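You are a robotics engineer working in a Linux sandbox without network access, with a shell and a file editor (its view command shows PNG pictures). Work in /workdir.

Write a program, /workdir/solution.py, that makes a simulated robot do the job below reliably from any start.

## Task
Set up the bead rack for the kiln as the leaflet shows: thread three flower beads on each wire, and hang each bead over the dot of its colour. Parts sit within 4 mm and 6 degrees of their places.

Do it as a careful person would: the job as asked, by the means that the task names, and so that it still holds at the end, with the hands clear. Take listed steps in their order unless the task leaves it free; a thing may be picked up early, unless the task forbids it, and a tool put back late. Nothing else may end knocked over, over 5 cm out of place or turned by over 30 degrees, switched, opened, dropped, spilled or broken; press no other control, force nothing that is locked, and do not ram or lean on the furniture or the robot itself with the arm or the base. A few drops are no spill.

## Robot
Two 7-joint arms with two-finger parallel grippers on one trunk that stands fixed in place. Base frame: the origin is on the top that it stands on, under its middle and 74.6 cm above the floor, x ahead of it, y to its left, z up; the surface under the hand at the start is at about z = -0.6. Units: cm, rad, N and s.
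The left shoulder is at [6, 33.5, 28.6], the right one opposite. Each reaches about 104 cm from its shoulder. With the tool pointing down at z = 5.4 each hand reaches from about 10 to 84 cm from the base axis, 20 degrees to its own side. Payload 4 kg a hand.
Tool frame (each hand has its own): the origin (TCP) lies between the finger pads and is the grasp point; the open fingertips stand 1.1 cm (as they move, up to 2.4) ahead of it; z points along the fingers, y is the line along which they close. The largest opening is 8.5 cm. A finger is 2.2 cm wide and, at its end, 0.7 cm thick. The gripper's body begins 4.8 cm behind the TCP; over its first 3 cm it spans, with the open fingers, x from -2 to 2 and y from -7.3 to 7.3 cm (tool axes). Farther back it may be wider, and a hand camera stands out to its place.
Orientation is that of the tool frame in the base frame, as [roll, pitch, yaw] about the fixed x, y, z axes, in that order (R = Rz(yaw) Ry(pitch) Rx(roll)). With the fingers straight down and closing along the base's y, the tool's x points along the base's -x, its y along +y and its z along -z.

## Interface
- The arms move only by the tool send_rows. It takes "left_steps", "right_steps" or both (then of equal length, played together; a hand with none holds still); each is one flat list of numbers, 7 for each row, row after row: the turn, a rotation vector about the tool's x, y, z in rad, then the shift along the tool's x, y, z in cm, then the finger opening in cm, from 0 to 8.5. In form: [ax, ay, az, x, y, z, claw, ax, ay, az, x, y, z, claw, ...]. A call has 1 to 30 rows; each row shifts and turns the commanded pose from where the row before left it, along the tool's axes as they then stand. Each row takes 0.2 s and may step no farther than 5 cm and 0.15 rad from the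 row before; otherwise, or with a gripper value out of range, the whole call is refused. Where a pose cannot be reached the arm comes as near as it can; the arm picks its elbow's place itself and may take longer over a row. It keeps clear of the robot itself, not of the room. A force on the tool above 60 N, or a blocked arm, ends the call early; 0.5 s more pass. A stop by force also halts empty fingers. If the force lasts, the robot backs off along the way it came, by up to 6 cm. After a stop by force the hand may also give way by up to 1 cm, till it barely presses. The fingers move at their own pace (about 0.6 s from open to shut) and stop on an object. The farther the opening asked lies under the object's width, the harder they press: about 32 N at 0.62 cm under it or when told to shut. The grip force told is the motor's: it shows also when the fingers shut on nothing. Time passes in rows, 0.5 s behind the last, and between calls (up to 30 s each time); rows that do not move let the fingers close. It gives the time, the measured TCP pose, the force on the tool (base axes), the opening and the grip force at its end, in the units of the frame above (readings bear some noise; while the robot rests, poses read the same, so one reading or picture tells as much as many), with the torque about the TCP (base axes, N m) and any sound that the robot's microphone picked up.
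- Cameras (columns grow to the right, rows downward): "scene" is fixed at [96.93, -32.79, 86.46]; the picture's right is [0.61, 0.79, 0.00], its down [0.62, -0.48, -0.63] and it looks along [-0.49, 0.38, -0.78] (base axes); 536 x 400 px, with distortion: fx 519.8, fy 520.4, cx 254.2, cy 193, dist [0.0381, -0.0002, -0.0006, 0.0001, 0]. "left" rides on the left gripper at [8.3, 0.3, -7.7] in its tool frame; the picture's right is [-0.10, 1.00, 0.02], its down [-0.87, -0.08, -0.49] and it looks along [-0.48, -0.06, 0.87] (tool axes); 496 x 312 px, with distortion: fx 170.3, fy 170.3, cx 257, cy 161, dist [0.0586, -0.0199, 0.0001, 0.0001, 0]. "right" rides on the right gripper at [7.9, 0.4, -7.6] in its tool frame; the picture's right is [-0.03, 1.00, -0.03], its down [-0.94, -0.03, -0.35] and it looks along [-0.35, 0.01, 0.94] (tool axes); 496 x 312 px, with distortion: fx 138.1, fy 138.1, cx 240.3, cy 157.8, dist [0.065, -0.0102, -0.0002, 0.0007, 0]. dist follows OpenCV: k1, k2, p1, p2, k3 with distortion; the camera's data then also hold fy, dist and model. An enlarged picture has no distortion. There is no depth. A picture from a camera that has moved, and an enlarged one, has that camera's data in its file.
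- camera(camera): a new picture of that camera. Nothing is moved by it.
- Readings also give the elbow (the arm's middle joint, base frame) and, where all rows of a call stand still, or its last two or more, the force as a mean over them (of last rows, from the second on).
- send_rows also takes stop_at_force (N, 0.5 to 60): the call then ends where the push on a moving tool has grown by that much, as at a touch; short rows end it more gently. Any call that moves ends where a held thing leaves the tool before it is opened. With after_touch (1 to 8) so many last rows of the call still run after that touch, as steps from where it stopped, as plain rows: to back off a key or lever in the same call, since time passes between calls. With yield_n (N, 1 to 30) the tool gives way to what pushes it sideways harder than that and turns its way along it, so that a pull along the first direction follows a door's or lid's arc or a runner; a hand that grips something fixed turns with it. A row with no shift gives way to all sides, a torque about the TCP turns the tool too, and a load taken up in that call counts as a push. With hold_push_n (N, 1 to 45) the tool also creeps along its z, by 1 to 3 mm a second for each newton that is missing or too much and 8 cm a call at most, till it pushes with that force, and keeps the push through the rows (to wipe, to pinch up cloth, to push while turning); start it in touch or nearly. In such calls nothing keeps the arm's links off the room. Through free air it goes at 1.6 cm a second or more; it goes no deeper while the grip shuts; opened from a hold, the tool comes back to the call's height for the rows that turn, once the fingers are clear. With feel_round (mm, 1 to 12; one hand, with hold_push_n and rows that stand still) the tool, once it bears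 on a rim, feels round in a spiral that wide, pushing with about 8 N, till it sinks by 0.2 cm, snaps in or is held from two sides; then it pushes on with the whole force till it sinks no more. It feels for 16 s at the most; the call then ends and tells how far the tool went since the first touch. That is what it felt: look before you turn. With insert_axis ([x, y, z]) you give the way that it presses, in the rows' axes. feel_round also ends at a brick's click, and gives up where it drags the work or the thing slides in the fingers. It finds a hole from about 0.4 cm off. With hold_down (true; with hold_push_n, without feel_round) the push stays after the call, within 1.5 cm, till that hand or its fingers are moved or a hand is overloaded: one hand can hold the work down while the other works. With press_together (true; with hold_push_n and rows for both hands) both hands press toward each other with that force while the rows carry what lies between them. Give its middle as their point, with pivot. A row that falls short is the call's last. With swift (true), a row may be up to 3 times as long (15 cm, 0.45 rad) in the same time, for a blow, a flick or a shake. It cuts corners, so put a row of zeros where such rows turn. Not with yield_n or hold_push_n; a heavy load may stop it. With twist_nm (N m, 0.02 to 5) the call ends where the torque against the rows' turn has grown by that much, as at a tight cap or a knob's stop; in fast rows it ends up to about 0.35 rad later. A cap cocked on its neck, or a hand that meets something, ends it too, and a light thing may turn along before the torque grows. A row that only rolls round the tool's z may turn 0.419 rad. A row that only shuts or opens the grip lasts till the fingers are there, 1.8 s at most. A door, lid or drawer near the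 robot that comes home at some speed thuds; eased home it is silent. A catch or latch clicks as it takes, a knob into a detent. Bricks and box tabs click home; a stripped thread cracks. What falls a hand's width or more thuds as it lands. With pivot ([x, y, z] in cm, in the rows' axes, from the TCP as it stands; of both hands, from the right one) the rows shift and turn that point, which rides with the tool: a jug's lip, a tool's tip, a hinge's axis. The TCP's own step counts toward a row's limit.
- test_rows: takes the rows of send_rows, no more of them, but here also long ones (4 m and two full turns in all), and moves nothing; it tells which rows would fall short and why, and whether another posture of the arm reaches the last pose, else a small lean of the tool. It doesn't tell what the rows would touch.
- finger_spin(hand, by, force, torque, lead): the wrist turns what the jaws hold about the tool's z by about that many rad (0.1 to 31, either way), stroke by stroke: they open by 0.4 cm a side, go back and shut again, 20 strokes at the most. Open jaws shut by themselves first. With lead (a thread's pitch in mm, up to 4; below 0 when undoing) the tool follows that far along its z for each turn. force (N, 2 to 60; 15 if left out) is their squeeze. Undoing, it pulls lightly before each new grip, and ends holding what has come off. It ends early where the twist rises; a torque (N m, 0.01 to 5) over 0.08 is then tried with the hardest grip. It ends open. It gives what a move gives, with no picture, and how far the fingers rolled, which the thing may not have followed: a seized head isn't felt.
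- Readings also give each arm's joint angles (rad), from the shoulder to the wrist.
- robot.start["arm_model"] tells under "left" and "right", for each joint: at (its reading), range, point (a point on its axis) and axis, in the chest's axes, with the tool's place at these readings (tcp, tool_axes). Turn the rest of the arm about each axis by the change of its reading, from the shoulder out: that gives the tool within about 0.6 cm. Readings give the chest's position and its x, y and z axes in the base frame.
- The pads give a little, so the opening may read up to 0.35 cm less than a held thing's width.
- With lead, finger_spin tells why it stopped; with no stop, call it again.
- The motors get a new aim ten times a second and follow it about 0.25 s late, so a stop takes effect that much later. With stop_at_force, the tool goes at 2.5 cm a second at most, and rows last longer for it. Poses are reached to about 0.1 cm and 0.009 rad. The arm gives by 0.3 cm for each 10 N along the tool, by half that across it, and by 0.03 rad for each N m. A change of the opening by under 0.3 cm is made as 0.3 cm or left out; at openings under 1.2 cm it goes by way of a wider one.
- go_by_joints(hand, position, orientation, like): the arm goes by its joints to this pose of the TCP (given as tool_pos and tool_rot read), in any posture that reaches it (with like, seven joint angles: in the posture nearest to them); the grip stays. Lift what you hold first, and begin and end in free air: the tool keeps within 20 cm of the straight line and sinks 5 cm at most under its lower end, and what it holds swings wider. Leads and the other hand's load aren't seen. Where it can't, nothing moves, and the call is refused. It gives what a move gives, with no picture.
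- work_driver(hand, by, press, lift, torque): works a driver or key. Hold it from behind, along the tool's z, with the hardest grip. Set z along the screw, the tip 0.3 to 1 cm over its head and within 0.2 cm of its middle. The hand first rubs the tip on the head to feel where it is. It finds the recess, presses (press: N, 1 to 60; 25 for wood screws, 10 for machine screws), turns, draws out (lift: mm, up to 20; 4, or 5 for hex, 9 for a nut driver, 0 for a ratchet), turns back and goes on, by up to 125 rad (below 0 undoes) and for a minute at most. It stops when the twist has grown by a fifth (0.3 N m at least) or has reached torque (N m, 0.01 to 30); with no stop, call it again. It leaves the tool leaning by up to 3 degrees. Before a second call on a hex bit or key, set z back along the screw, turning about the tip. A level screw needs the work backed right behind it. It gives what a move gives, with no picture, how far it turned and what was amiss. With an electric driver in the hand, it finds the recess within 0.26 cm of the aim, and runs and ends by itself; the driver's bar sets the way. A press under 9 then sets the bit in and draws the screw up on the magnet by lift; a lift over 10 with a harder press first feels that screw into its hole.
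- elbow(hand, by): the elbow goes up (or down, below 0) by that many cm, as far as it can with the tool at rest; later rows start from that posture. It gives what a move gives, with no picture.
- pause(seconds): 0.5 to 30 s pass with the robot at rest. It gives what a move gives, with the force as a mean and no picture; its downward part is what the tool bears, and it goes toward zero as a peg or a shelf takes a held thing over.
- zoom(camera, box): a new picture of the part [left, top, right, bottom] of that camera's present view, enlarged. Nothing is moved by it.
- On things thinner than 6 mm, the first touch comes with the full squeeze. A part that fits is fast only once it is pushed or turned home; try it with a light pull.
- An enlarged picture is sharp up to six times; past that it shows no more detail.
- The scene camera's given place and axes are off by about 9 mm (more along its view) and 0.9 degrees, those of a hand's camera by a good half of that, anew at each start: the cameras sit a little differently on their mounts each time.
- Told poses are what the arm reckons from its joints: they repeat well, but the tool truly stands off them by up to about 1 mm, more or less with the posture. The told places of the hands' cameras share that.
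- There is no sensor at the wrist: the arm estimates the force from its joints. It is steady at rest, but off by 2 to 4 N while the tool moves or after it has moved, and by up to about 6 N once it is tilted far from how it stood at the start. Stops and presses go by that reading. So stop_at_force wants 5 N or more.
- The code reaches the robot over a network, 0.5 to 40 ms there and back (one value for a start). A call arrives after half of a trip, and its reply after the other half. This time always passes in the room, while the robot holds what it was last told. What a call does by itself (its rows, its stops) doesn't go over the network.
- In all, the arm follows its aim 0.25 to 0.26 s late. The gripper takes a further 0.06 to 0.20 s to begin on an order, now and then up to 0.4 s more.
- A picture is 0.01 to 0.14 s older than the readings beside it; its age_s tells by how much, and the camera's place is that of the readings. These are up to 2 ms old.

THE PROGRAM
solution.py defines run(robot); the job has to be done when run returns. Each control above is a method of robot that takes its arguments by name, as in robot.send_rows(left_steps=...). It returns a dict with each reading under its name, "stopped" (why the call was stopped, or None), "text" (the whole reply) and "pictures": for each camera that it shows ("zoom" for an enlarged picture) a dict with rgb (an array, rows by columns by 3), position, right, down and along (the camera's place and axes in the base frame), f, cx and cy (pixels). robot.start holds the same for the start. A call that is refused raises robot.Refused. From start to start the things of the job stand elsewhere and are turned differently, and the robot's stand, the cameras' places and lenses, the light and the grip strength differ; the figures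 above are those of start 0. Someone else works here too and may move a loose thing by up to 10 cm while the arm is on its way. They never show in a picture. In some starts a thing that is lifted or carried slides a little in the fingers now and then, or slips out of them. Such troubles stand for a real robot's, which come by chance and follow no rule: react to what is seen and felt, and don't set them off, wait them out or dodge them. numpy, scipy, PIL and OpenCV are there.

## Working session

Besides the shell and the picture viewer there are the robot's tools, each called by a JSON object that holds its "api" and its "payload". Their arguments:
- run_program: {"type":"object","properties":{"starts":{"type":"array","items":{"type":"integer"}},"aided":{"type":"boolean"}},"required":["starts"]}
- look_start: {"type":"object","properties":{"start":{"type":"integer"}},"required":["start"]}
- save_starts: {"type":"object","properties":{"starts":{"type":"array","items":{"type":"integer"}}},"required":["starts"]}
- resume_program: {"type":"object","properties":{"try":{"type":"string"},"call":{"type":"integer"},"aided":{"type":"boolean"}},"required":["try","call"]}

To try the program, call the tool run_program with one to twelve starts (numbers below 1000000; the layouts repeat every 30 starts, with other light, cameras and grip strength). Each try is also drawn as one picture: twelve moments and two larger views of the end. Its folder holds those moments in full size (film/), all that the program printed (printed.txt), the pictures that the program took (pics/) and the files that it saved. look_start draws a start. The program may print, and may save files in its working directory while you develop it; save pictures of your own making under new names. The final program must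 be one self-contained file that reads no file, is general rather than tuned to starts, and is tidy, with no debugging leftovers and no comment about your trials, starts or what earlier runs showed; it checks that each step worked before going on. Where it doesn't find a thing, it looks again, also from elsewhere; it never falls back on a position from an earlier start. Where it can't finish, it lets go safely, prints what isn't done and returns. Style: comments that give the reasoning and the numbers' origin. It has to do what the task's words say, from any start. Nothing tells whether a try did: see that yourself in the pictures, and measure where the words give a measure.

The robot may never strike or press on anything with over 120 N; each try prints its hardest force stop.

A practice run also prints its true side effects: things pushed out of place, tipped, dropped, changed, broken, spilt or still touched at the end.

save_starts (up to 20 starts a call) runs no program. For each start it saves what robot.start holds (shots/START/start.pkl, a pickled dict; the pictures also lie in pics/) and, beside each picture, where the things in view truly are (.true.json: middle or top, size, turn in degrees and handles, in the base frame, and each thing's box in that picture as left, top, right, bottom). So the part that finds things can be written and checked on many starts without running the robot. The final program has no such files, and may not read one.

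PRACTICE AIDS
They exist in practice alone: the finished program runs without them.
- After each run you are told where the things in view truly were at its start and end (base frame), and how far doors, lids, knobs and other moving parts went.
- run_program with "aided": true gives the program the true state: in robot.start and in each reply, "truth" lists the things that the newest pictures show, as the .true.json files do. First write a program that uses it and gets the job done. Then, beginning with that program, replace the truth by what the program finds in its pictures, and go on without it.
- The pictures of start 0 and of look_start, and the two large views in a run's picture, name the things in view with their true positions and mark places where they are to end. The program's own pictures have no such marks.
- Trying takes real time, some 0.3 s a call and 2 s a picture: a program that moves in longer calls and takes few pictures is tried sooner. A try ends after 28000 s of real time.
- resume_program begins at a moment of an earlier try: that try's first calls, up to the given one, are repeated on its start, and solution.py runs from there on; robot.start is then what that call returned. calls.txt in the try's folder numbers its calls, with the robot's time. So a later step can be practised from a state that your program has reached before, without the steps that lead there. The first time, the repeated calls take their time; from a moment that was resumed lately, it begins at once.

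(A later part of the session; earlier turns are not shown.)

```bash
cd /workdir && cat src/30_things.py
```

```text
class Part:
    """A loose part. Its x axis runs along a plate or wire, and through a bead's hole.

    A part is measured by laying pairs of probes across the edges that a camera would see, and
    seeking the pose in which most pairs have the part's stuff on their inner side only.
    """

    AXIS = np.array([1.0, 0.0, 0.0])
    landmark = [0, 0, 0]    # the middle of what is measured
    either_way = 0.0        # what an edge counts for when it is brighter outside

    def __init__(self, stuff, scale, centre, axes):
        self.stuff, self.scale, self.centre, self.axes = stuff, scale, centre, axes
        self.match = 0.0

    @property
    def axis(self):
        return self.axes[:, 0]

    @property
    def found(self):
        return self.match > self.sure

    def at(self, points):
        return self.centre + self.scale * np.asarray(points, float) @ self.axes.T

    def posed(self, centre, axes=None):
        return type(self)(self.stuff, self.scale, centre, self.axes if axes is None else axes)

    def reversed(self):
        return self.posed(self.centre, self.axes * [-1, -1, 1])

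    def seen_from(self, pos, axes):
        """The part in the axes of a hand with this pose."""
        return self.posed((self.centre - pos) @ axes, axes.T @ self.axes)

    def coincides(self, other, within=1.0):
        """Whether two sightings can only be of one part."""
        gap = (other.centre - self.centre) * [1, 1, 0.5]
        return other.stuff == self.stuff and np.linalg.norm(gap) < within

    def play(self):
        """The shifts and turns by which a measured part may still be off, or have been nudged."""
        return 0.8 * self.axes.T[:2], 0.06 * self.axes.T[2]

    def settled(self, floor, pictures, palette):
        """The part as it would come to rest, where that is surer than its measured pose."""
        return self

    def beads_on(self, pictures, palette):
        """The beads that the pictures show threaded on it."""
        return []

    def fitted(self, pictures, palette, shifts, turns=()):
        """The part in the pose that matches the pictures best. It may lie off the present one by
        any share of each shift and of each turn (a rotation vector), either way."""
        images = [palette.likeness(picture.tones, self.stuff) for picture in pictures]
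        freedom = block_diag(np.reshape(shifts, (-1, 3)), np.reshape(turns, (-1, 3)))
        travel = np.linalg.norm(freedom * np.repeat([1, self.reach], 3), axis=1)

        def poses(shares):
            change = np.atleast_2d(shares) @ freedom
            return (self.centre + change[:, :3],
                    Rotation.from_rotvec(change[:, 3:]).as_matrix() @ self.axes)

        def match(shares, gap):
            centres, axes = poses(shares)
            total, count = 0, 0
            for picture, image in zip(pictures, images):
                eyes = (picture.eye - centres)[:, None] @ axes / self.scale
                *pair, weight = self.probes(eyes, gap)
                inner, outer = (centres[:, None] + self.scale * side @ axes.transpose(0, 2, 1)
                                for side in pair)
                step = np.tanh(2 * (picture.sample(image, inner) - picture.sample(image, outer)))
                step += (1 + self.either_way) * np.maximum(-step, 0) * bool(self.either_way)
                seen = picture.shows(outer)
                total += np.sum(step * weight * seen, axis=1)
                count += np.sum(weight * np.where(seen, 1, 0.3), axis=1)
            return total / count

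        # Differential evolution, with the probes closing in on the edges as it settles.
        random = np.random.default_rng(0)
        trials = np.vstack([0 * travel, random.uniform(-1, 1, (300 * len(travel), len(travel)))])
        for gap in np.geomspace(0.4, 0.05, 30):
            # Where the pictures leave it open, the present pose is preferred.
            best = trials[np.argsort(0.02 * np.sum(trials ** 2, 1) - match(trials, gap))[:20]]
            a, b, c = best[random.integers(20, size=(3, 100))]
            jitter = random.normal(size=a.shape) * np.minimum(0.2 * gap / travel, 0.3)
            trials = np.vstack([best, np.clip(a + 0.7 * (b - c) + jitter, -1, 1)])
        found = self.posed(*(each[0] for each in poses(np.median(best, axis=0))))
        found.match = match(np.median(best, axis=0), 0.15)[0]
        return found


class Bead(Part):
    name, reach, sure, sure_close = "bead", BEAD_RADIUS, 0.62, 0.45

    @property
    def flat(self):
        return abs(self.axis[2]) > np.cos(0.3)      # the axis is measured to 0.2 rad

    def doubt(self):
        return np.diag([1.6, 1.6, 2.0]), 1.6 * self.axes.T[1:]

    def play(self):
        return 0.8 * LEVEL, []

    def outline(self):
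        return self.centre + 2.5 * np.vstack([LEVEL, -LEVEL])

    def settled(self, floor, pictures, palette):
        # A bead may overhang an edge, so the level next above counts as well.
        for height in floor + self.scale * (BEAD_THICK / 2 + np.array([0, BOARD_THICK])):
            if self.flat and abs(self.centre[2] - height) < 0.55:
                lying = self.posed(np.r_[self.centre[:2], height], frame(UP))
                return lying.fitted(pictures, palette, 0.4 * LEVEL)
        return self

    def probes(self, eyes, gap):
        """The outline of a drum with rounded edges, which the petals fill to 0.4 mm but for the
        narrow cuts between them, and the mouth of the hole."""
        rounding, radius, half = 0.35, BEAD_RADIUS, 0.66
        sight = unit(eyes)
        facing = sight[..., :1]
        near = np.where(facing < 0, -1, 1)
        spokes = circle(32)
        out = near * unit(np.cross(np.cross(self.AXIS, spokes), sight))
        rim = ((radius - rounding) * spokes + rounding * out
               + (half - rounding) * np.tanh(50 * out[..., :1]) * self.AXIS)
        flank = unit(np.cross(self.AXIS, sight)) * np.repeat([[-1], [1]], 4, axis=0)
        side = radius * flank + np.tile([-0.36, -0.12, 0.12, 0.36], 2)[:, None] * self.AXIS
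        mouth = BEAD_MOUTH * spokes + near * BEAD_THICK / 2 * self.AXIS
        # The wall between mouth and valleys is only 6 mm wide.
        inner = [rim - gap * out, side - gap * flank, mouth + min(gap, 0.3) * spokes]
        outer = [rim + gap * out, side + gap * flank, mouth - min(gap, 0.3) * spokes]
        square = np.abs(facing[:, 0])
        weight = np.repeat(np.hstack([square ** 0, np.sqrt(1 - square ** 2), square]),
                           [32, 8, 32], axis=1)
        return np.concatenate(inner, 1), np.concatenate(outer, 1), weight

    def body(self):
        return self.at(np.vstack([BEAD_RADIUS * circle(16) + x * self.AXIS for x in (-0.6, 0.6)]))


class ThreadedBead(Bead):
    """A bead on a level wire, seen from above. Its faces lie in shade, so the lit band of its rim
    tells its place three times better than its outline does."""

    sure = 0.42

    def probes(self, eyes, gap):
        near = unit(eyes * [0, 1, 1])
        flank = np.cross(self.AXIS, near)
        angles = np.tile(np.linspace(-0.9, 0.9, 10), 2)[:, None]
        face = np.repeat([[-1], [1]], 10, axis=0) * self.AXIS
        arcs = ((BEAD_RADIUS + BEAD_VALLEY) / 2 * (np.cos(angles) * near + np.sin(angles) * flank)
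                + 0.67 * face)
        aside = flank * np.repeat([[-1], [1]], 4, axis=0)
        sides = 1.4 * aside + np.tile([-0.36, -0.12, 0.12, 0.36], 2)[:, None] * self.AXIS
        wide = max(gap, 0.15)       # either a petal or a valley may be at the side
        return (np.hstack([arcs - gap * face, sides - wide * aside]),
                np.hstack([arcs + gap * face, sides + wide * aside]), 1.0)


class Wire(Part):
    name, reach, sure, sure_close = "wire", WIRE_LONG / 2, 0.45, 0.25
    shown_from = -9.6

    def doubt(self):
        """Along its z, the line of sight, it may be anywhere from the bench to the rack's top."""
        return self.axes.T * [[9], [0.7], [6]], self.axes.T[1:] * [[0.6], [0.05]]

    def coincides(self, other, within=1.0):
        along, *aside = (other.centre - self.centre) @ self.axes
        return other.stuff == self.stuff and np.linalg.norm([along / 4, *aside]) < within

    def settled(self, floor, pictures, palette):
        lying = floor + WIRE_RADIUS * self.scale
        if self.centre[2] < lying + 0.3:
            return self.posed(np.r_[self.centre[:2], lying], frame(level(bearing(self.axis))))
        return self.posed(self.centre, frame(self.axis))

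    def beads_on(self, pictures, palette):
        guesses = [ThreadedBead(colour, self.scale, self.at([0, 0, -BEAD_SAG]), self.axes)
                   for colour in COLOURS]
        beads = [bead.fitted(pictures, palette, self.axes.T[:2] * [[9], [0.3]]) for bead in guesses]
        return [bead for bead in beads if bead.found]

    def outline(self):
        return self.at(block((-11, 11), 0, 0, step=5.5))

    def along(self, part):
        """How far along the wire a part is, from its middle."""
        return (part.centre - self.centre) @ self.axis

    def carries(self, bead):
        aside = bead.centre - self.centre - self.along(bead) * self.axis
        return (np.linalg.norm(aside) < 0.7 and abs(self.along(bead)) < self.reach
                and abs(bead.axis @ self.axis) > 0.7)

    def hinders(self, bead):
        """By how much it is in the way of fingers round a loose bead, which reach out 3.3 cm."""
        along, aside, _ = (bead.centre - self.centre) @ frame(self.axis)
        return max(0, 3.3 - np.hypot(max(abs(along) - self.reach * self.scale, 0), aside))

    def covers(self, bead):
        """Whether lifting the bead would lift the wire too."""
        over = self.centre + self.along(bead) * self.axis
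        return self.hinders(bead) > 3.3 - BEAD_RADIUS - 2 * WIRE_RADIUS and over[2] > bead.centre[2]

    def probes(self, eyes, gap):
        """The flanks and the ends, which are half balls."""
        line = np.linspace(self.shown_from, 9.6, 25)[:, None] * self.AXIS
        flank = unit(np.cross(self.AXIS, eyes))
        way = np.repeat([[-1], [1]], 3, axis=0) * self.AXIS
        balls = (WIRE_LONG / 2 - WIRE_RADIUS) * way
        sight = unit(eyes - balls)
        onward = unit(np.cross(np.cross(sight, way), sight))
        out = np.hstack([flank * np.repeat([[-1], [1]], 25, axis=0),
                         unit(onward + flank * np.tile([-0.5, 0, 0.5], 2)[:, None])])
        core = np.vstack([line, line, balls])
        weight = np.repeat([1, 2], [50, 6]) * (core[:, 0] > self.shown_from - 1)
        return core + max(WIRE_RADIUS - gap, 0) * out, core + (WIRE_RADIUS + gap) * out, weight

    def body(self):
        return self.at(block((-10, 10), (-WIRE_RADIUS, WIRE_RADIUS), WIRE_RADIUS))


class Tip(Wire):
    """A wire of which only the front third shows, ahead of fingers and beads."""

    shown_from, sure = 3.5, 0.7
    either_way = 0.8        # it gleams, and is seen against the dark bench


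class Plate(Part):
    """Its z axis points to the notched edge."""

    name, reach, sure, sure_close = "plate", PLATE_LONG / 2, 0.75, 0.45
    landmark = [0, 0, PLATE_HIGH / 2]
    either_way = 0.5        # the hand's shadow can make it darker than the board

    def doubt(self):
        return np.diag([1.4, 1.4, 2.0]), 0.12 * self.axes.T[1:]

    def outline(self):
        return self.at(block((-8, 8), 0, PLATE_HIGH / 2, step=4))

    def probes(self, eyes, gap):
        """The four lands of the notched edge, its ends, and the dark throats of the notches."""
        top, half = PLATE_HIGH / 2, PLATE_THICK / 2
        lands = np.r_[1.1:4:0.7, 6.1, 6.7]
        inner, outer = [], []
        for side in (-1, 1):
            for x in np.r_[lands, -lands]:
                inner.append([x, side * (half - gap), top])
                outer.append([x, side * (half + gap), top])
            for y in (-0.4, 0, 0.4):
                inner.append([side * (PLATE_LONG / 2 - gap), y, top])
                outer.append([side * (PLATE_LONG / 2 + gap), y, top])
                for x in np.array([-1, 0, 1]) * DOT_PITCH[1]:
                    inner.append([x + side * (NOTCH_THROAT / 2 + gap), y, top - 0.65])
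                    outer.append([x + side * max(NOTCH_THROAT / 2 - gap, 0), y, top - 0.65])
        return np.array(inner), np.array(outer), 1.0

    def body(self):
        return self.at(block((-7, 7), (-0.7, 0.7), (-3.3, 3.3), step=0.7))


class FallenPlate(Plate):
    """A plate on its face. Its z axis points up from that, and its y axis to the notched edge."""

    landmark = [0, 0, PLATE_THICK / 2]
    either_way = 0.0

    def doubt(self):
        return np.diag([1.6, 1.6, 2.0]), self.axes.T * [[0.5], [0.25], [0.15]]

    def outline(self):
        return self.at(block((-8, 8), (-4, 4), 0, step=8))

    def probes(self, eyes, gap):
        """The outline of the upper face. Only the notches tell which way round it lies."""
        end, top = PLATE_LONG / 2, PLATE_HIGH / 2
        edges = []      # a point of the outline, and the way out from it
        for side in (-1, 1):
            edges += [[side * x, y, 0, np.sign(y)] for x in (1.3, 2.5, 3.7, 6.4) for y in (-top, top)]
            edges += [[side * end, y, side, 0] for y in np.linspace(-2.8, 2.8, 5)]
            for x in np.array([-1, 0, 1]) * DOT_PITCH[1]:
                edges += [[x + side * (NOTCH_MOUTH + NOTCH_THROAT) / 4, top - 0.33, -0.8 * side, 0.6],
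                          [x + side * NOTCH_THROAT / 2, top - 0.9, -side, 0]]
        points, out = np.insert(np.hsplit(np.array(edges), 2), 2, 0, axis=2)
        return points + self.landmark - gap * out, points + self.landmark + gap * out, 1.0

    def body(self):
        return self.at(block((-7, 7), (-3.3, 3.3), (-0.7, 0.7), step=0.7))


def disc(radius):
    return cv2.getStructuringElement(cv2.MORPH_ELLIPSE, (2 * round(radius) + 1,) * 2)


def peaks(strength, least, apart):
    """The indices of a map's peaks, strongest first."""
    strength = strength.copy()
    while strength.max() > least:
        index = np.unravel_index(strength.argmax(), strength.shape)
        yield index
        cv2.circle(strength, (int(index[1]), int(index[0])), round(apart), 0, -1)


def bench(rack, height, step):
    """A level grid over all that lies between the leaflet and the bench's front edge."""
    return sheet(rack.at(0, 1, height), rack.u, rack.v, 61, 25, step)


def spot_beads(pictures, palette, board, rack):
    """Bead-sized patches of bead colour, the most distinct first."""
    step = 0.125
    grid = bench(board, 0.4, step)       # midway between beads on the board and beside it
    beads = []
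    for colour in COLOURS:
        strength = np.zeros(grid.shape[:2], np.float32)
        for picture in pictures:
            seen = picture.shows(grid).astype(np.uint8)
            left, top, width, height = cv2.boundingRect(seen)
            if min(width, height) < 3 / step:
                continue
            window = np.s_[top:top + height, left:left + width]
            tones = picture.sample(picture.tones, grid[window])
            image = blur(palette.likeness(tones, colour), 1)
            coloured = palette.coloured(blur(tones, 1), colour) * seen[window]
            for place in picture.onto(rack.dots(), grid[0, 0, 2]):
                coloured[np.linalg.norm(grid[window] - place, axis=2) < 1.2 * DOT_RADIUS] = 0
            # Fill the hole, then drop what is thinner than a bead that stands on its rim.
            image = cv2.morphologyEx(image, cv2.MORPH_CLOSE, disc(0.6 / step))
            image = cv2.morphologyEx(image, cv2.MORPH_OPEN, disc(0.4 / step))
            # It has to stand out all round, but for one neighbour. A strip of bench goes on both ways.
            ring = np.array([shift(image, spoke[1:] * 2.1 / step, order=0, mode="nearest")
                             for spoke in circle(24)])
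            around = np.maximum(np.sort(ring, axis=0)[-6], np.minimum(ring[:12], ring[12:]).max(0))
            kernel = np.float32(disc(1.3 / step))
            filled = cv2.filter2D(coloured, -1, kernel / kernel.sum())
            own = np.tanh(image - around) * filled * (filled > 0.35) * seen[window]
            strength[window] = np.maximum(strength[window], blur(own, 0.25 / step))
        for index in peaks(strength, 0.2, 2.2 / step):
            beads.append(Bead(colour, rack.scale, grid[index], frame(UP)))
            beads[-1].match = strength[index]
    return sorted(beads, key=lambda bead: -bead.match)


def spot_level(model, pictures, palette, board, width):
    """Parts that lie level at about the model's height, the most distinct first. The model's
    probes, turned every way, are slid over a plan view that keeps details of about this width."""
    step, half = 0.125, 88
    grid = bench(board, board.local(model.at(model.landmark))[2], step)
    total, count = np.zeros((2, *grid.shape[:2]), np.float32)
    for picture in pictures:
        image = picture.sample(palette.likeness(picture.tones, model.stuff), grid)
        seen = picture.shows(grid)
        total += seen * np.tanh(3 * (blur(image, 0.8) - blur(image, 0.7 * width / step)))
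        count += seen
    image = total / np.maximum(count, 1)
    pair = [model.at(side).reshape(-1, 3) - model.centre
            for side in model.probes(np.array([[1000 * UP]]), 0.25)[:2]]
    spins, scores = [turn(angle * UP) for angle in np.arange(0, 2 * np.pi, 0.05)], []
    for spin in spins:
        kernel = np.zeros((2 * half + 1,) * 2, np.float32)
        for points, sign in zip(pair, (1, -1)):
            cells = np.rint(np.array([board.v, board.u]) @ spin @ points.T / step).astype(int)
            np.add.at(kernel, tuple(cells + half), sign / len(points) / 2)
        scores.append(cv2.filter2D(image, -1, kernel))
    strength, best = np.max(scores, axis=0), np.argmax(scores, axis=0)
    parts = []
    for index in islice(peaks(strength, 0.25, 2.5 / step), 10):
        part = model.posed(np.r_[grid[index][:2], model.centre[2]], spins[best[index]] @ model.axes)
        if not any(part.coincides(other, 2) for other in parts):
            parts.append(part.fitted(pictures, palette, part.axes.T[:2] * [[2], [0.5]], 0.06 * UP))
    return sorted(parts, key=lambda part: -part.match)


def spot_plates(pictures, palette, board, rack):
    for kind, height in ((Plate, PLATE_HIGH / 2), (FallenPlate, PLATE_THICK)):
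        model = kind("wood", board.scale, board.at(0, 0, height), np.eye(3))
        yield from (plate for plate in spot_level(model, pictures, palette, board, PLATE_THICK)
                    if plate.match > 0.6)


def spot_wires(pictures, palette, board, rack):
    model = Wire("steel", board.scale, board.at(0, 0, WIRE_RESTING), np.eye(3))
    return [wire.posed(wire.centre, frame(wire.axis, pictures[0].eye - wire.centre))
            for wire in spot_level(model, pictures, palette, board, 2 * WIRE_RADIUS) if wire.found]
```

```bash
cd /workdir && cat src/10_base.py
```

```text
from contextlib import suppress
from heapq import heapify, heappop, heappush
from itertools import islice, product

import cv2
import numpy as np
from scipy.linalg import block_diag
from scipy.ndimage import shift
from scipy.optimize import least_squares
from scipy.spatial import KDTree
from scipy.spatial.transform import Rotation

# --- The kit, in cm at full size. All its parts share one scale (0.92 to 1), which is read off
# --- the spacing of the dots. Sizes are measured in rectified close-ups. Rack axes: u runs along
# --- the wires to the robot's left, v away from the robot, heights count from the board's top.
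DOT_PITCH = np.array([4.6, 5.0])
DOT_RADIUS = 0.75
FOOT_HALF = np.array([10.5, 8.5])
FOOT_TOP = 1.6
RIM_HALF, RIM_TOP = np.array([1.4, 7.7]), 2.6       # the rims round the two slots
SLOT_U = 8.0
BOARD_MIDDLE = np.array([0.0, 2.5])
BOARD_HALF = np.array([42.0, 15.0])
BOARD_THICK = 1.2
PLATE_LONG, PLATE_HIGH, PLATE_THICK = 14.0, 6.6, 1.4
NOTCH_MOUTH, NOTCH_THROAT, NOTCH_DEEP = 1.6, 0.55, 1.2
WIRE_LONG, WIRE_RADIUS = 20.0, 0.19
WIRE_HUNG = FOOT_TOP + PLATE_HIGH - NOTCH_DEEP + WIRE_RADIUS
REST_MIDDLE = np.array([27.0, -4.0])    # the two notched bars on the board that offer the wires
REST_BAR_U, REST_PITCH, REST_TOP, WIRE_RESTING = 7.2, 4.0, 2.6, 1.75
REST_BAR_HALF = np.array([0.6, 6.0])
BEAD_RADIUS, BEAD_VALLEY, BEAD_THICK = 1.45, 1.12, 1.4      # six petals: tips and valleys
BEAD_MOUTH, BEAD_BORE = 0.54, 0.4       # radii
BEAD_SAG = BEAD_BORE - WIRE_RADIUS      # a hanging bead's middle lies this far under the wire's
COLOURS = ("blue", "pink", "yellow")
BENCH_END = 68.0        # in u: from 5 cm beyond this there may be a wall
# The leaflet, 42 cm wide, stands somewhere between robot and board and leans back.
LEAFLET_FRONT, LEAFLET_SPAN, LEAFLET_HIGH, LEAFLET_LEAN = -13.3, 36.0, 27.5, 0.53

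# --- The robot.
ROW_SHIFT, ROW_TURN, ROWS_A_CALL = 4.5, 0.145, 30   # just inside the limits of send_rows
CLEAR_HEIGHT = 11.0     # above the board: whatever travels passes 2.5 cm over the finished rack
TOUCH_N = 7         # safely above the 2 to 4 N that the force reading errs by in motion
GRIP_ROOM = 0.6     # the gap round the fingers that is ample; a sixth of it will do at a pinch
# The bench may end at a wall 62 cm aside. The arm is 5 cm thick, and the elbow's place less sure.
ELBOW_ROOM, WRIST_ROOM = 51, 55.5
UP = np.array([0.0, 0.0, 1.0])
LEVEL = np.eye(3)[:2]


class Setback(Exception):
    """A step did not work; the job looks at things afresh and tries again."""


class NoWay(Setback):
    """A move was not begun, for want of reach or room."""


def unit(vector):
    return vector / np.maximum(np.linalg.norm(vector, axis=-1, keepdims=True), 1e-12)


def wrap(angle, period=2 * np.pi):
    return (angle + period / 2) % period - period / 2


def level(angle):
    """The level unit vector at this bearing."""
    return np.array([np.cos(angle), np.sin(angle), 0.0])


def bearing(vector):
    return np.arctan2(vector[1], vector[0])


def turn(rotation_vector):
    return cv2.Rodrigues(np.asarray(rotation_vector, float))[0]


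def rotation(matrix):
    return Rotation.from_matrix(matrix).as_rotvec()


def swing(start, end):
    """The shortest rotation vector that takes one unit vector to another."""
    axis = np.cross(start, end)
    return unit(axis) * np.arctan2(np.linalg.norm(axis), start @ end)


def downward(heading, lean=0.0):
    """Tool axes with the fingers down and the camera's side (tool x) at the heading.
    A positive lean swings the fingers out towards that side, which lifts the camera."""
    x = level(heading)
    return np.column_stack([x, np.cross(-UP, x), -UP]) @ turn([0, lean, 0])


def overhead(axes):
    """The way up that stays between the pads of a hand in this posture."""
    return unit(UP - axes[2, 1] * axes[:, 1])


def block(*spans, step=0.5):
    """Points that fill a box, given by its (low, high) or its one value along each axis."""
    lines = [np.linspace(np.min(span), np.max(span), int(np.ceil(np.ptp(span) / step)) + 1)
             for span in spans]
    return np.stack(np.meshgrid(*lines), axis=-1).reshape(-1, len(spans))


def circle(count):
    """Unit vectors round the x axis."""
    angles = np.arange(count) * 2 * np.pi / count
    return np.column_stack([0 * angles, np.cos(angles), np.sin(angles)])


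def frame(axis, upward=UP):
    """Right-handed axes whose x is this one, and whose z points upward as far as it can."""
    y = unit(np.cross(upward, axis) + 1e-6 * np.cross([1, 0, 0], axis))
    return np.column_stack([axis, y, np.cross(axis, y)])


def hidden(target, eyes, points):
    """For each place of a camera, whether taller things among the points hide the target."""
    points = points - target
    points = points[(points[:, 2] > 2) & (np.linalg.norm(points, axis=1) < 25)]
    aside = np.sum(points ** 2, axis=1) - (unit(eyes - target) @ points.T) ** 2
    return aside.min(1, initial=np.inf) < 1.5 ** 2


def fingertip(opening):
    """How far the fingertips stand ahead of the TCP. They swing on 5.7 cm links, from 2.37 cm
    when shut (felt by touch) to 1.1 cm when wide open."""
    sine = opening / 2 / 5.715 - 0.103
    return 2.37 + 5.715 * (np.sqrt(1 - sine ** 2) - 0.9947)


class Picture:
    """An enlarged picture, which is free of distortion, with its camera's corrected pose."""

    def __init__(self, data, correction, cast):
        self.rgb = data["rgb"]
        # Lightness, redness and yellowness. They are logarithmic, so shade shifts the first and
        # leaves the other two nearly alone. The 6 keeps the grain of dark places small, and a
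        # channel that sunlight has driven to its end is taken to be a sixth brighter still.
        mix = np.float32([[0.3, 1, 0.5], [0.55, -1, 0.5], [0.15, 0, -1]])
        rgb = blur(np.float32(self.rgb), 0.7)
        self.tones = (np.log(rgb + 6) + 0.15 * (rgb / 255) ** 50) @ mix - np.float32([0, *cast])
        self.focal, self.centre = data["f"], np.array([data["cx"], data["cy"]])
        self.told = told_pose(data)
        self.correct(correction)

    def correct(self, correction):
        self.eye, self.axes = corrected(*self.told, correction)
        return self

    def project(self, points):
        local = (points - self.eye) @ self.axes
        return local[..., :2] / np.maximum(local[..., 2:], 1e-3) * self.focal + self.centre

    def shows(self, points, margin=1):
        pixels = self.project(points)
        size = np.array(self.rgb.shape[1::-1])
        return np.all((pixels >= margin) & (pixels <= size - 1 - margin), axis=-1)

    def onto(self, point, height):
        """Where the line of sight through a point meets the level plane at this height."""
        ray = point - self.eye
        return self.eye + ray * (height - self.eye[2]) / ray[..., 2:]

    def sample(self, image, points):
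        """What an image of this picture's size holds at a grid of places."""
        pixels = self.project(points).astype(np.float32)
        return cv2.remap(image, pixels, None, cv2.INTER_LINEAR, borderMode=cv2.BORDER_REPLICATE)


def told_pose(data):
    axes = np.column_stack([data["right"], data["down"], data["along"]])
    return np.array(data["position"], float), Rotation.from_matrix(axes).as_matrix()


def corrected(eye, axes, correction):
    """A camera's pose after a shift and a turn in its own axes."""
    return eye + axes @ correction[:3], axes @ turn(correction[3:])


def sheet(middle, across, along, half_across, half_along, step):
    """A plane grid of places: columns run across, rows along."""
    a, b = (np.arange(-round(half / step), round(half / step) + 1) * step
            for half in (half_across, half_along))
    return middle + a[None, :, None] * across + b[:, None, None] * along


def blur(image, sigma):
    return cv2.GaussianBlur(image, (0, 0), sigma)


class Camera:
    """The fixed scene camera, and the base of a hand's camera."""

    def __init__(self, robot, name):
        self.robot, self.name = robot, name
        self.lens = robot.start["pictures"][name]
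        self.correction = np.zeros(6)
        self.cast = np.zeros(2)     # the hue in which it shows grey things

    def told(self):
        return told_pose(self.lens)

    def look(self, target, radius):
        """An enlarged picture of the ball round the target, at most the sharp six times."""
        eye, axes = corrected(*self.told(), self.correction)
        lens = self.lens
        height, width = lens["rgb"].shape[:2]
        local = (target - eye) @ axes
        rim = local + radius * unit(np.cross(local, [[1, 0, 0], [-1, 0, 0], [0, 1, 0], [0, -1, 0]]))
        pixels = rim[:, :2] / np.maximum(rim[:, 2:], 1) * lens["f"] + [lens["cx"], lens["cy"]]
        pixels = np.clip(pixels, 0, [width, height])
        size = np.array([width, height])
        half = size / 2 * max(1 / 6, *(np.ptp(pixels, axis=0) / size))
        middle = np.clip((pixels.min(0) + pixels.max(0)) / 2, half, size - half)
        box = [int(round(edge)) for edge in (*(middle - half), *(middle + half))]
        reply = self.robot.zoom(camera=self.name, box=box)
        return Picture(reply["pictures"]["zoom"], self.correction, self.cast)
```

```bash
cd /workdir && cat src/40_bench.py
```

```text
class Bench:
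    """What is known to stand where, and the means to move and look about among it."""

    def __init__(self, robot):
        readings = dict(robot.start)
        self.left, self.right = Hand(robot, "left", readings), Hand(robot, "right", readings)
        self.scene = Camera(robot, "scene")
        self.board = self.rack = self.palette = None    # the board stays; the foot might be moved
        self.first_sight = None     # the camera and picture that showed the foot first
        self.parts = []         # all that have been seen and are in no hand

    def all(self, kind, stuff=None):
        return [part for part in self.parts if isinstance(part, kind) and stuff in (None, part.stuff)]

    def other(self, hand):
        return self.left if hand is self.right else self.right

    # --- Room for the hands

    def floor(self, points):
        """The height of the bench, board or foot under these points."""
        on_board = np.all(np.abs(self.board.local(points)[..., :2] - BOARD_MIDDLE) < BOARD_HALF, -1)
        on_foot = np.all(np.abs(self.rack.local(points)[..., :2]) < FOOT_HALF, axis=-1)
        height = np.where(on_foot, FOOT_TOP, np.where(on_board, 0, -BOARD_THICK))
        return self.board.origin[2] + self.board.scale * height

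    def obstacles(self, ignoring=()):
        """Points on the edges and tops of all that stands on the bench."""
        def outline(middle, half, height):
            points = block(*np.column_stack([-half, half]), height)
            return points[np.any(np.abs(points[:, :2]) > half - 0.1, axis=1)] + [*middle, 0]

        board = [outline(BOARD_MIDDLE, BOARD_HALF, 0)]
        foot = [outline([0, 0], FOOT_HALF, FOOT_TOP)]
        for side in (-1, 1):
            board.append(outline(REST_MIDDLE + [side * REST_BAR_U, 0], REST_BAR_HALF, REST_TOP))
            foot.append(outline([side * SLOT_U, 0], RIM_HALF, RIM_TOP))
        # The leaflet is taken to stand as near as it can: right behind the board, or behind the
        # part that is to be picked up.
        leaflet = block((-LEAFLET_SPAN, LEAFLET_SPAN), 0, (0, LEAFLET_HIGH), step=1.5)
        front = min([LEAFLET_FRONT, *(self.board.local(part.centre)[1] - 2 for part in ignoring)])
        leaflet[:, 1] = front - LEAFLET_LEAN * (leaflet[:, 2] + BOARD_THICK)
        return np.vstack([self.board.place(np.vstack([*board, leaflet])),
                          self.rack.place(np.vstack(foot)),
                          *(part.body() for part in self.parts if part not in ignoring)])

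    def surroundings(self, hand, ignoring=()):
        """All that this hand has to keep clear of now: also the other hand and its load."""
        other = self.other(hand)
        held = [part for part in other.held() if not any(map(part.coincides, ignoring))]
        return np.vstack([self.obstacles(ignoring), *(each.body() for each in (other, *held))])

    def clearance(self, boxes, pos, axes, points):
        """The gap between a hand and the points; below zero if it would meet floor or wall."""
        corners = np.where(block((0, 1), (0, 1), (0, 1), step=1), boxes[:, 1:], boxes[:, :1])
        corners = pos + corners @ axes.T
        if (np.any(corners[..., 2] < self.floor(corners) + 0.05)
                or np.any(np.abs(self.board.local(corners)[..., 0]) > BENCH_END)):
            return -1.0
        local = (points - pos) @ axes
        local = local[np.all(np.abs(local - [2, 0, -14]) < [10, 10, 19], axis=1)][:, None]
        outside = np.maximum(np.maximum(boxes[:, 0] - local, local - boxes[:, 1]), 0)
        return np.linalg.norm(outside, axis=2).min(initial=2.0)

    def route(self, hand, pos, axes, points, then=()):
        """Poses that lead up, across and down to this one (and allow those that come then),
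        or None. It tries the direct way, a higher one, and two that turn over the board's middle."""
        boxes = hand_boxes(hand.asked, hand.asked)
        start, start_axes = hand.pos, hand.axes
        lowest = np.vstack([[0, 0, fingertip(0)], *(part.body() for part in hand.load)])

        def above(place, turned, least=0.0):
            """At travelling height, and drawn in a little where the arm is at full stretch."""
            height = self.board.origin[2] + CLEAR_HEIGHT - (lowest @ turned[2]).min()
            place = np.r_[place[:2], max(place[2], height, least)]
            span = hand.span(place, turned)
            return place - unit(span * [1, 1, 0]) * max(np.linalg.norm(span) - 71.5, 0)

        rise, fall = above(start, start_axes), above(pos, axes)
        high = max(rise[2], fall[2]) + 3
        ways = [[(rise, start_axes), (fall, axes)],
                [(above(start, start_axes, high), start_axes), (above(pos, axes, high), axes)]]
        for v in (6, -3):
            via = self.board.at(np.clip(self.board.local((start + pos) / 2)[0], -15, 15), v, 22)
            ways.append([(rise, start_axes), (via, start_axes), (via, axes), (fall, axes)])
        for across in ways:
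            poses = [*across, (pos, axes)]
            needed = 0.5 * min(self.clearance(boxes, *pose, points) for pose in across)
            crossing = hand.path(across)[len(hand.path(across[:1])):]
            if (all(self.clearance(boxes, *pose, points) >= needed for pose in crossing)
                    and all(self.clearance(boxes, *pose, points) > 0 for pose in across[1:])
                    and hand.can_follow(hand.path([*poses, *then]))):
                return poses
        return None

    def ranked(self, hand, options, boxes, points, roomy):
        """Of (cost, place, axes), those that the hand reaches and has room for, cheapest first.
        Each centimetre of room that is lacking costs 10."""
        queue = [(cost, False, index) for index, (cost, _, _) in enumerate(options)]
        heapify(queue)
        while queue:
            cost, checked, index = heappop(queue)
            _, pos, axes = options[index]
            if checked:
                yield pos, axes
            elif hand.reaches(pos, axes):
                gap = self.clearance(boxes, pos, axes, points)
                if gap > roomy / 6:
                    heappush(queue, (cost + 10 * max(roomy - gap, 0), True, index))

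    def go(self, hand, options, hover=0.0, boxes=None, ignoring=(), pace=1.0):
        """Goes to the best of the poses that can be had, or to hover above it; gives that pose."""
        if not self.other(hand).load:
            self.park(self.other(hand))
        points = self.surroundings(hand, ignoring)
        boxes = hand_boxes(hand.asked, hand.asked) if boxes is None else boxes
        roomy = GRIP_ROOM if hover else 2.0
        for pos, axes in islice(self.ranked(hand, options, boxes, points, roomy), 60):
            poses = self.route(hand, pos + hover * overhead(axes), axes, points, [(pos, axes)])
            if poses:
                hand.follow(poses, pace)
                return pos, axes
        raise NoWay(f"the {hand.name} hand finds no way to where it is needed")

    def park(self, hand):
        """Ahead of its shoulder and higher than the leaflet, a hand is out of the other's way."""
        pos, axes = np.r_[hand.shoulder[:2] + [38, 7 * hand.side], 31], downward(0)
        if np.linalg.norm(hand.pos - pos) > 2:
            poses = self.route(hand, pos, axes, self.surroundings(hand))
            if poses:
                hand.follow(poses)
            else:
                with suppress(Setback):     # as high as it gets, for the joints' way sags
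                    hand.move_by((pos - hand.pos) * UP)
            if not poses or hand.joints[1] < 0 or abs(hand.joints[2]) > 0.6:
                hand.straighten(pos, axes)
            if np.linalg.norm(hand.pos - pos) > 2:
                hand.follow([(pos, axes)])

    # --- Looking

    def look(self, hand, outline, radius, earlier=(), ignoring=()):
        """A picture of these points, from as nearly above as is handy, with nothing in the way,
        and from another side than the earlier pictures."""
        target = outline.mean(0)
        eye, camera_axes = corrected(*hand.mount, hand.correction)
        half_view = 0.9 * np.array(hand.lens["rgb"].shape[1::-1]) / 2 / hand.lens["f"]
        points = self.obstacles(ignoring)
        here, wound = hand.pos, hand.posture(hand.pos, hand.axes)[1]
        lowest = max(self.board.origin[2] + CLEAR_HEIGHT + 2.5, target[2] + 6)
        # A second view that is shifted along a long thing tells nothing of its height.
        spread = np.cov(outline.T)
        telling = np.eye(3) - spread / (np.trace(spread) + 25)
        options = []
        for heading, lean in product(self.rack.angle + np.arange(12) * np.pi / 6, (0, 0.4, -0.4)):
            axes = downward(heading, lean)
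            slants = block((-0.1, 0.5), (-0.8, 0.8), step=0.2) - [np.tan(lean), 0]
            sights = UP + slants @ [level(heading), level(heading + np.pi / 2)]
            blocked = hidden(target, target + sights, points)
            alike = [np.linalg.norm((unit(sights) - unit(old.eye - target)) @ telling, axis=1)
                     for old in earlier]
            turning = abs(hand.posture(target + 15 * UP, axes)[1] - wound) / 0.7
            for height in lowest + np.array([0, 6, 13]):
                eyes = target + sights * (height + axes[2] @ eye - target[2])
                rays = (outline - eyes[:, None]) @ axes
                local = rays @ camera_axes
                # The fingers hide what lies more than 33 degrees to their side.
                shown = (np.all(np.abs(local[..., :2]) < half_view * local[..., 2:], axis=2)
                         & (rays[..., 0] > -0.65 * rays[..., 2])).mean(1)
                places = eyes - axes @ eye
                seconds = np.maximum(np.linalg.norm(places - here, axis=1) / 22, turning)
                costs = (seconds + 30 * (1 - shown) + 6 * np.sum(slants ** 2, axis=1) + 4 * blocked
                         + 3 * abs(lean) + 0.1 * (height - lowest)
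                         + sum(30 * np.maximum(0.32 - gap, 0) for gap in alike))
                options += [(cost, pos, axes) for cost, pos in zip(costs, places) if cost < 25]
        self.go(hand, options)
        return hand.look(target, radius)

    def hands_for(self, place):
        """The empty hands, first that which is better placed: 45 cm from the shoulder is best."""
        return sorted((hand for hand in (self.left, self.right) if not hand.load),
                      key=lambda hand: abs(np.linalg.norm((place - hand.shoulder)[:2]) - 45))

    def free_hand(self, place):
        if self.left.load and self.right.load:
            raise Setback("no hand is free")
        return self.hands_for(place)[0]

    def inspect(self, guess, hand=None):
        """Measures a part from two sides, if need be from a third, and notes it if it is there."""
        hand = hand or self.free_hand(guess.centre)
        self.forget(guess)
        pictures = []
        for _ in range(3):
            pictures.append(self.look(hand, guess.outline(), guess.reach + 1.5, pictures))
            if len(pictures) > 1:
                part = guess.fitted(pictures, self.palette, *guess.doubt())
                if part.found:
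                    part = part.settled(self.floor(part.centre), pictures, self.palette)
                    self.note(part, *part.beads_on(pictures, self.palette))
                    return part
                if part.match < 0.6 * part.sure:
                    break
                guess = part
        return None

    def forget(self, *parts):
        self.parts = [part for part in self.parts if part not in parts]

    def note(self, *parts):
        self.forget(*(known for known in self.parts if any(map(known.coincides, parts))))
        self.parts += parts

    def sweeps(self, near):
        """Pictures of the whole bench: by the scene camera, by the hands from the nearest spot
        on, and by the hands again from between those spots."""
        yield [self.scene.look(self.board.at(u, 2), 19) for u in (-40, -14, 14, 40)]
        for spots in (block((-42, 42), (-7, 12), 0, step=21), block((-50, 50), (-14, 18), 0, step=20)):
            for spot in sorted(self.board.place(spots), key=lambda spot: np.linalg.norm(spot - near)):
                with suppress(NoWay):
                    yield [self.look(self.free_hand(spot), spot + 10 * np.roll(circle(8), 2, 1), 14)]

    def search(self, spot, counts, near):
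        """Looks for parts with the spotting function, until so many of each stuff are accounted
        for or the whole bench has been seen."""
        def lacking():
            return [stuff for stuff, count in counts.items()
                    if sum(part.stuff == stuff for part in self.parts + held) < count]

        held, tried, sweeps = self.left.held() + self.right.held(), [], self.sweeps(near)
        while lacking() and (pictures := next(sweeps, None)):
            for guess in spot(pictures, self.palette, self.board, self.rack):
                # A guess is only sure of its line of sight.
                known = [part.posed(pictures[0].onto(part.centre, guess.centre[2]))
                         for part in self.parts + held]
                if (guess.stuff in lacking() and sum(old.coincides(guess) for old in tried) < 2
                        and not any(part.coincides(guess, 2.0) for part in known)):
                    tried.append(guess)
                    with suppress(NoWay):
                        self.inspect(guess)
                if not lacking():
                    break

    # --- Finding the foot, and with it the cameras' true places

    def find_foot(self):
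        """A first idea of the foot, good to 2 cm. It is the middle of the work, ahead of the robot."""
        middle = np.array([46.0, 0.0, FOOT_TOP])
        for attempt in range(3):
            for camera in (self.scene, self.right, self.left):
                picture = camera.look(middle, 22)
                rack, _ = find_dots(picture, middle, 30, 0.15)
                if rack:
                    self.first_sight = self.first_sight or (camera, picture)
                    return rack
            # Clear the scene camera's view, and then bring a hand's camera over the middle.
            for hand in (self.left, self.right):
                aside = 5 if attempt and hand is self.right else 36
                hand.follow([(np.array([44, aside * hand.side, 30]), downward(0))])
        raise Setback("the foot of the rack is nowhere to be seen")

    def sight_dots(self, camera):
        picture = camera.look(self.rack.top, 8.5)
        return picture, find_dots(picture, self.rack.top, 12, 0.05)[1]

    def feel_foot(self, hand):
        """The height of the foot's top, by touching it with shut fingers."""
        top = self.rack.top + fingertip(0) * UP
        hand.asked = 0
        hand.follow([(top + 7 * UP, hand.axes), (top + 2.2 * UP, hand.axes)])
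        touched = hand.feel(-4.4 * UP, 0.15)
        height = hand.pos[2] - fingertip(0)
        hand.asked = 8.5
        hand.move_by(10 * UP)
        if not touched:
            raise Setback("the foot was not where it seemed to be")
        return height

    def calibrate(self):
        """The hands' cameras may sit a centimetre off their told places. Seeing the dots from
        several sides and heights, and feeling the foot, pins down both them and the rack."""
        self.board = self.rack = self.find_foot()
        sightings, heights = {self.scene: [self.sight_dots(self.scene)]}, {}
        self.park(self.left)
        self.park(self.right)
        sightings[self.scene].append(self.sight_dots(self.scene))       # a hand may have hidden them
        for hand in (self.left, self.right):
            outward = bearing(self.rack.origin - hand.shoulder)
            sightings[hand] = []
            # Roll of the wrist, height, and where the foot lies in the tool's x and y.
            for roll, z, x, y in ((1.2, 20, 1, 0), (1.2, 13.5, 4, -7), (0, 13.5, 3, 9),
                                  (0, 13.5, 3, -9), (-1.3, 13.5, 4, 6), (-1.3, 9, 3, -2)):
                axes = downward(outward + hand.roll_sense * roll)
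                pos = self.rack.origin + z * UP - axes @ [x, y * hand.roll_sense, 0]
                with suppress(NoWay):
                    self.go(hand, [(0, pos, axes)])
                    sightings[hand].append(self.sight_dots(hand))
            if sum(bool(spots) for _, spots in sightings[hand]) < 3:
                raise Setback(f"the {hand.name} camera does not make out the dots")
            heights[hand] = self.feel_foot(hand)
            self.board = self.rack = adjust(self.rack, sightings, heights)
        hues = [[spots[dot][4:6] for seen in sightings.values() for _, spots in seen if dot in spots]
                for dot in range(9)]
        self.palette = Palette(np.array([np.median(own, axis=0) for own in hues]))
        for camera, seen in sightings.items():
            woods = [spot[6:] for _, spots in seen for spot in spots.values()]
            camera.cast += np.median(woods, axis=0) + self.palette.grey if woods else 0
        # The board is known by where the foot stood on it before anyone could move that.
        camera, picture = self.first_sight
        before, _ = find_dots(picture.correct(camera.correction), self.rack.top, 20, 0.15)
        if before and np.linalg.norm(before.origin - self.rack.origin) > 1.2:
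            self.board = self.rack.moved(before.origin, before.angle)

    def check_foot(self, hand):
        """Follows the foot if it has been nudged or moved, going by those of its dots that show."""
        top, dots = self.rack.top, self.rack.dots() @ [1, 1j, 0]
        seen = round_spots(hand.look(top, 8.5), top, 10, 0.06)[:, :2] @ [1, 1j]
        dot, spot = np.nonzero(np.abs(dots[:, None] - seen) < 1.5)
        if len(dot) >= 2 and np.median(np.abs(dots[dot] - seen[spot])) < 0.2:
            return      # as near as the dots are measured
        for camera in (hand, self.scene) if len(dot) < 7 else ():
            rack, _ = find_dots(camera.look(top, 18), top, 20, 0.12)
            # Unless it has been calibrated, the scene camera errs by up to 3 cm.
            if rack and (np.linalg.norm(rack.origin - self.rack.origin)
                         > (1.2 if camera.correction.any() else 4)):
                self.move_rack(rack.origin, rack.angle)
                raise Setback("the foot has been moved")
        if len(dot) >= 3:
            before, after = dots[dot] - top @ [1, 1j, 0], seen[spot]
            angle = np.angle(np.vdot(before - before.mean(), after))
            middle = after.mean() - before.mean() * np.exp(1j * angle)
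            self.move_rack([middle.real, middle.imag], self.rack.angle + angle)

    def move_rack(self, middle, angle):
        old, self.rack = self.rack, self.rack.moved(middle, angle)
        for part in self.parts:
            if np.all(np.abs(old.local(part.centre)[:2]) < FOOT_HALF):
                part.centre = self.rack.place(old.local(part.centre))
                part.axes = turn((angle - old.angle) * UP) @ part.axes
```

```bash
cd /workdir && cat src/20_foot.py; cat dev/tbfit.py
```

```text
class Rack:
    """The rack's axes and scale. The origin is on the board's top under the foot's middle."""

    def __init__(self, origin, angle, scale):
        self.origin, self.angle, self.scale = np.array(origin, float), angle, scale
        self.u, self.v = level(angle), level(angle - np.pi / 2)
        self.top = self.at(0, 0, FOOT_TOP)

    def moved(self, middle, angle):
        return Rack([*middle[:2], self.origin[2]], angle, self.scale)

    def place(self, points):
        """The base-frame places of full-size rack coordinates."""
        return self.origin + self.scale * (points @ np.array([self.u, self.v, UP]))

    def at(self, u, v, height=0.0):
        return self.place(np.array([u, v, height]))

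    def local(self, points):
        return (points - self.origin) @ np.column_stack([self.u, self.v, UP]) / self.scale

    def dots(self):
        """The nine dots, row by row from the robot outward, each row along u."""
        return np.array([self.at(*(DOT_PITCH * [column, row]), FOOT_TOP)
                         for row in (-1, 0, 1) for column in (-1, 0, 1)])


class Palette:
    """The three colours as the dots show them in this light."""

    # For each colour, a mix of redness and yellowness in which it stands out from wood and from
    # the other two, and which glare and shade change little.
    TELLING = {"blue": [-1, -0.2], "pink": [1, -0.5], "yellow": [-1.4, 1]}

    def __init__(self, dot_hues):
        # Blue is the least red of the three, and yellow is far yellower than pink.
        redness, yellowness = dot_hues.T
        middle = (yellowness.max() + np.median(yellowness)) / 2
        names = np.where(redness < (redness.min() + np.median(redness)) / 2, "blue",
                         np.where(yellowness > middle, "yellow", "pink"))
        self.pattern = names.reshape(3, 3).tolist()
        self.hues = {name: np.median(dot_hues[names == name], axis=0) for name in COLOURS}
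        # The blend of the three that has the hue of white flecks and of steel.
        self.grey = np.dot([0.42, 0.33, 0.25], list(self.hues.values()))

    def coloured(self, tones, colour):
        """1 on a bead of this colour, which has 0.7 of its dot's strength; 0 on wood, with 0.15."""
        mix = np.divide(self.TELLING[colour], (self.hues[colour] - self.grey) @ self.TELLING[colour])
        return np.clip((tones[..., 1:] @ np.float32(mix) - 0.2) / 0.35, 0, 1)

    def likeness(self, tones, stuff):
        """An image in which things of this stuff are brighter than all that is round them."""
        if stuff == "wood":     # a plate's top has less shade than the board below
            return 6 * tones[..., 0]
        if stuff == "steel":    # dark and without colour; yellowness is the grainier measure
            return -1.5 * tones[..., 0] - 6 * np.hypot(tones[..., 1], 0.4 * tones[..., 2])
        # A bench can have a bead's very hue, but it is darker. Black has a lightness of 2.
        return 1.5 * (tones[..., 0] - 2) * self.coloured(tones, stuff)


def round_spots(picture, middle, half, step):
    """The dot-sized round spots on the level plane through the middle, each as a row of
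    four pairs: x and y, its pixel, its hue counted from that of the wood round it, and that."""
    grid = sheet(middle, level(0), level(np.pi / 2), half, half, step)
    hue = blur(picture.sample(picture.tones, grid)[..., 1:].copy(), 0.04 / step + 0.5)
    # A median over 4 cm is the wood's hue, as a dot covers a tenth of that square.
    width = int(2 / step) * 2 + 1
    levels = np.clip(hue * 70 + 90, 0, 255).astype(np.uint8)
    wood = np.dstack([cv2.medianBlur(levels[..., i].copy(), width) for i in (0, 1)])
    wood = (wood - np.float32(89.5)) / 70
    hues, contrast = np.dstack([hue - wood, wood]), np.linalg.norm(hue - wood, axis=2)
    peak = cv2.dilate(blur(contrast, 0.15 / step), np.ones((width // 3, width // 3)))
    # The palest dot, the pink one, stands out by 0.4; its edge is where half of that is left.
    mask = (contrast > peak / 2) & (peak > 0.17) & picture.shows(grid)
    count, labels, stats, _ = cv2.connectedComponentsWithStats(mask.astype(np.uint8))
    spots = []
    for label in range(1, count):
        if not 0.5 < stats[label, 4] * step ** 2 / (np.pi * DOT_RADIUS ** 2) < 1.5:
            continue
        inside = labels == label
        points = grid[inside]
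        narrow, wide = np.sqrt(np.linalg.eigvalsh(np.cov(points[:, :2].T)))
        filled = len(points) * step ** 2 / (4 * np.pi * narrow * wide + 1e-9)
        if narrow > (0.9 - step) * wide and filled > 0.96 and picture.shows(points, 3).all():
            place = points.mean(0)
            spots.append([*place[:2], *picture.project(place), *np.median(hues[inside], axis=0)])
    return np.reshape(spots, (-1, 8))


def find_dots(picture, middle, half, step, least=7):
    """The rack whose grid of dots the picture shows, and the spot of each dot seen, by number."""
    spots = round_spots(picture, middle, half, step)
    seen = spots[:, 0] + 1j * spots[:, 1]       # as complex numbers, a product scales and turns
    pattern = Rack(np.zeros(3), 0, 1).dots() @ [1, 1j, 0]
    best = None
    for first, second in zip(*np.nonzero(np.abs(np.abs(seen[:, None] - seen) - 4.5) < 0.7)):
        for anchor in pattern[[0, 1, 3, 4, 6, 7]]:
            factor = (seen[second] - seen[first]) / DOT_PITCH[0]
            gaps = np.abs((seen[first] + (pattern - anchor) * factor)[:, None] - seen)
            dots = np.flatnonzero(gaps.min(1) < 1.0)
            if len(dots) < least or factor.imag < 0:
                continue
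            matches = gaps.argmin(1)[dots]
            terms = np.column_stack([pattern[dots], np.ones(len(dots))])
            fit = np.linalg.lstsq(terms, seen[matches], rcond=None)[0]
            # The two pitches differ, so the grid fits worse when turned by a right angle.
            merit = len(dots) - 10 * np.abs(terms @ fit - seen[matches]).mean()
            if best is None or merit > best[0]:
                best = merit, fit, dict(zip(dots, spots[matches]))
    if best is None:
        return None, {}
    _, (factor, centre), found = best
    origin = [centre.real, centre.imag, middle[2] - FOOT_TOP * abs(factor)]
    return Rack(origin, np.angle(factor), abs(factor)), found


def adjust(rack, sightings, heights):
    """Fits the rack and each camera's correction to the dots as seen in several pictures.

    sightings: for each camera a list of (picture, spots by dot). heights: the foot's top as each
    hand felt it. An arm may be off by 1 mm, so each gets that much play in where it sees the foot.
    """
    sightings = {camera: [seen for seen in own if seen[1]] for camera, own in sightings.items()}
    cameras = list(sightings)
    top = np.mean(list(heights.values()))

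    def rack_of(values):
        return Rack([*values[:2], top - FOOT_TOP * values[3]], *values[2:4])

    def misfit(values):
        dots, terms = rack_of(values).dots(), []
        for camera, own in zip(cameras, values[4:].reshape(-1, 8)):
            shifted = dots + [*own[6:], heights.get(camera, top) - top]
            for picture, spots in sightings[camera]:
                seen = np.array(list(spots.values()))[:, 2:4]
                miss = picture.correct(own[:6]).project(shifted[list(spots)]) - seen
                terms.append(miss.ravel() / picture.focal / 0.0015)     # good to 1.5 mrad
            terms.append(own / [0.7, 0.7, 0.7, 0.012, 0.012, 0.012, 0.05, 0.05])    # as specified
        return np.concatenate(terms)

    start = np.r_[rack.origin[:2], rack.angle, rack.scale, np.zeros(8 * len(cameras))]
    values = least_squares(misfit, start, loss="soft_l1", x_scale="jac").x
    if np.percentile(np.abs(misfit(values)), 95) > 5:
        raise Setback("the foot did not stay in one place")
    for camera, own in zip(cameras, values[4:].reshape(-1, 8)):
        camera.correction = own[:6]
    return rack_of(values)


import os; os.environ['OMP_NUM_THREADS']='1'; os.environ['OPENBLAS_NUM_THREADS']='1'
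from data import *
import lib
from multiprocessing import Pool
np.set_printoptions(precision=2,suppress=True,linewidth=200)
M=np.float32([[0.3, 1, 0.5], [0.55, -1, 0.5], [0.15, 0, -1]])
def variant(gain,lo=5.1,w=.3,off=0.,add=0.,close=0):
    def lk(s,tones,c):
        mix=np.divide(s.TELLING[c],(s.hues[c]-s.grey)@s.TELLING[c]); d=tones[...,1:]@np.float32(mix); g=np.clip((tones[...,0]-lo)/w,0,1)
        d=d+gain*g*np.maximum(d+np.float32(s.grey@mix)-off,0); k=np.clip((d-.2)/.35,0,1)
        if close: k=cv2.morphologyEx(k,cv2.MORPH_CLOSE,disc(close))
        return 1.5*(tones[...,0]-2)*(k+add)
    return lk
V={'none':variant(0),'g2':variant(2),'g3o':variant(3,off=.05),'g5o':variant(5,off=.08),'g3o+':variant(3,off=.05,add=.5),'0+':variant(0,add=1.),'g3o++':variant(3,off=.05,add=1.)}
def one(a):
    name,ex=a; r=Run(name); C=r.cast(); out=[]
    for f in [f for f in r.extra['fits'] if f['b'][0]=='ThreadedBead' and f['b'][5]>.35][:(99 if name[9:] in('98','97') else 24)]:
        e=r.log[f['pics'][0]-1]; p=r.pic(e); p.tones=np.log(blur(np.minimum(np.float32(p.rgb)*ex,255)*(.9 if ex>1 else 1),.7)+6)@M-np.float32([0,*C['left']])
        T=np.array([t['centre'] for t in e['truth'] if 'flower' in t['name']]); c=T[np.linalg.norm(T-f['b'][3],axis=1).argmin()]; g=ThreadedBead(*f['a'][1:5]); row=[]
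        for k,v in V.items():
            Palette.likeness=v; n=g.fitted([p],r.pal,f['shifts']); row.append((n.match,abs((n.centre-c)@g.axis)))
        out.append((name[9:],ex,g.stuff,row))
    return out
if __name__=='__main__':
  A=[('021_start98',1),('021_start97',1),('020_start68',1),('020_start60',1)]+[(n,x) for n in('021_start88','021_start85','021_start79','019_start22','020_start70','021_start94') for x in(1,1.4)]
  with Pool(2) as P: O=sum(P.map(one,A,1),[])
  for nm,S in(('98',[o for o in O if o[0]=='98']),('other',[o for o in O if o[0]!='98' and o[1]==1]),('x1.4',[o for o in O if o[1]>1])):
    print(nm)
    for j,k in enumerate(V): print('  %-6s'%k,'  '.join('%s m%.2f e%.2f/%.2f/%.2f'%(c[0],(X:=np.array([o[3][j] for o in S if o[2]==c]))[:,0].min(),X[:,1].mean(),np.percentile(X[:,1],90),X[:,1].max()) for c in COLOURS))
```

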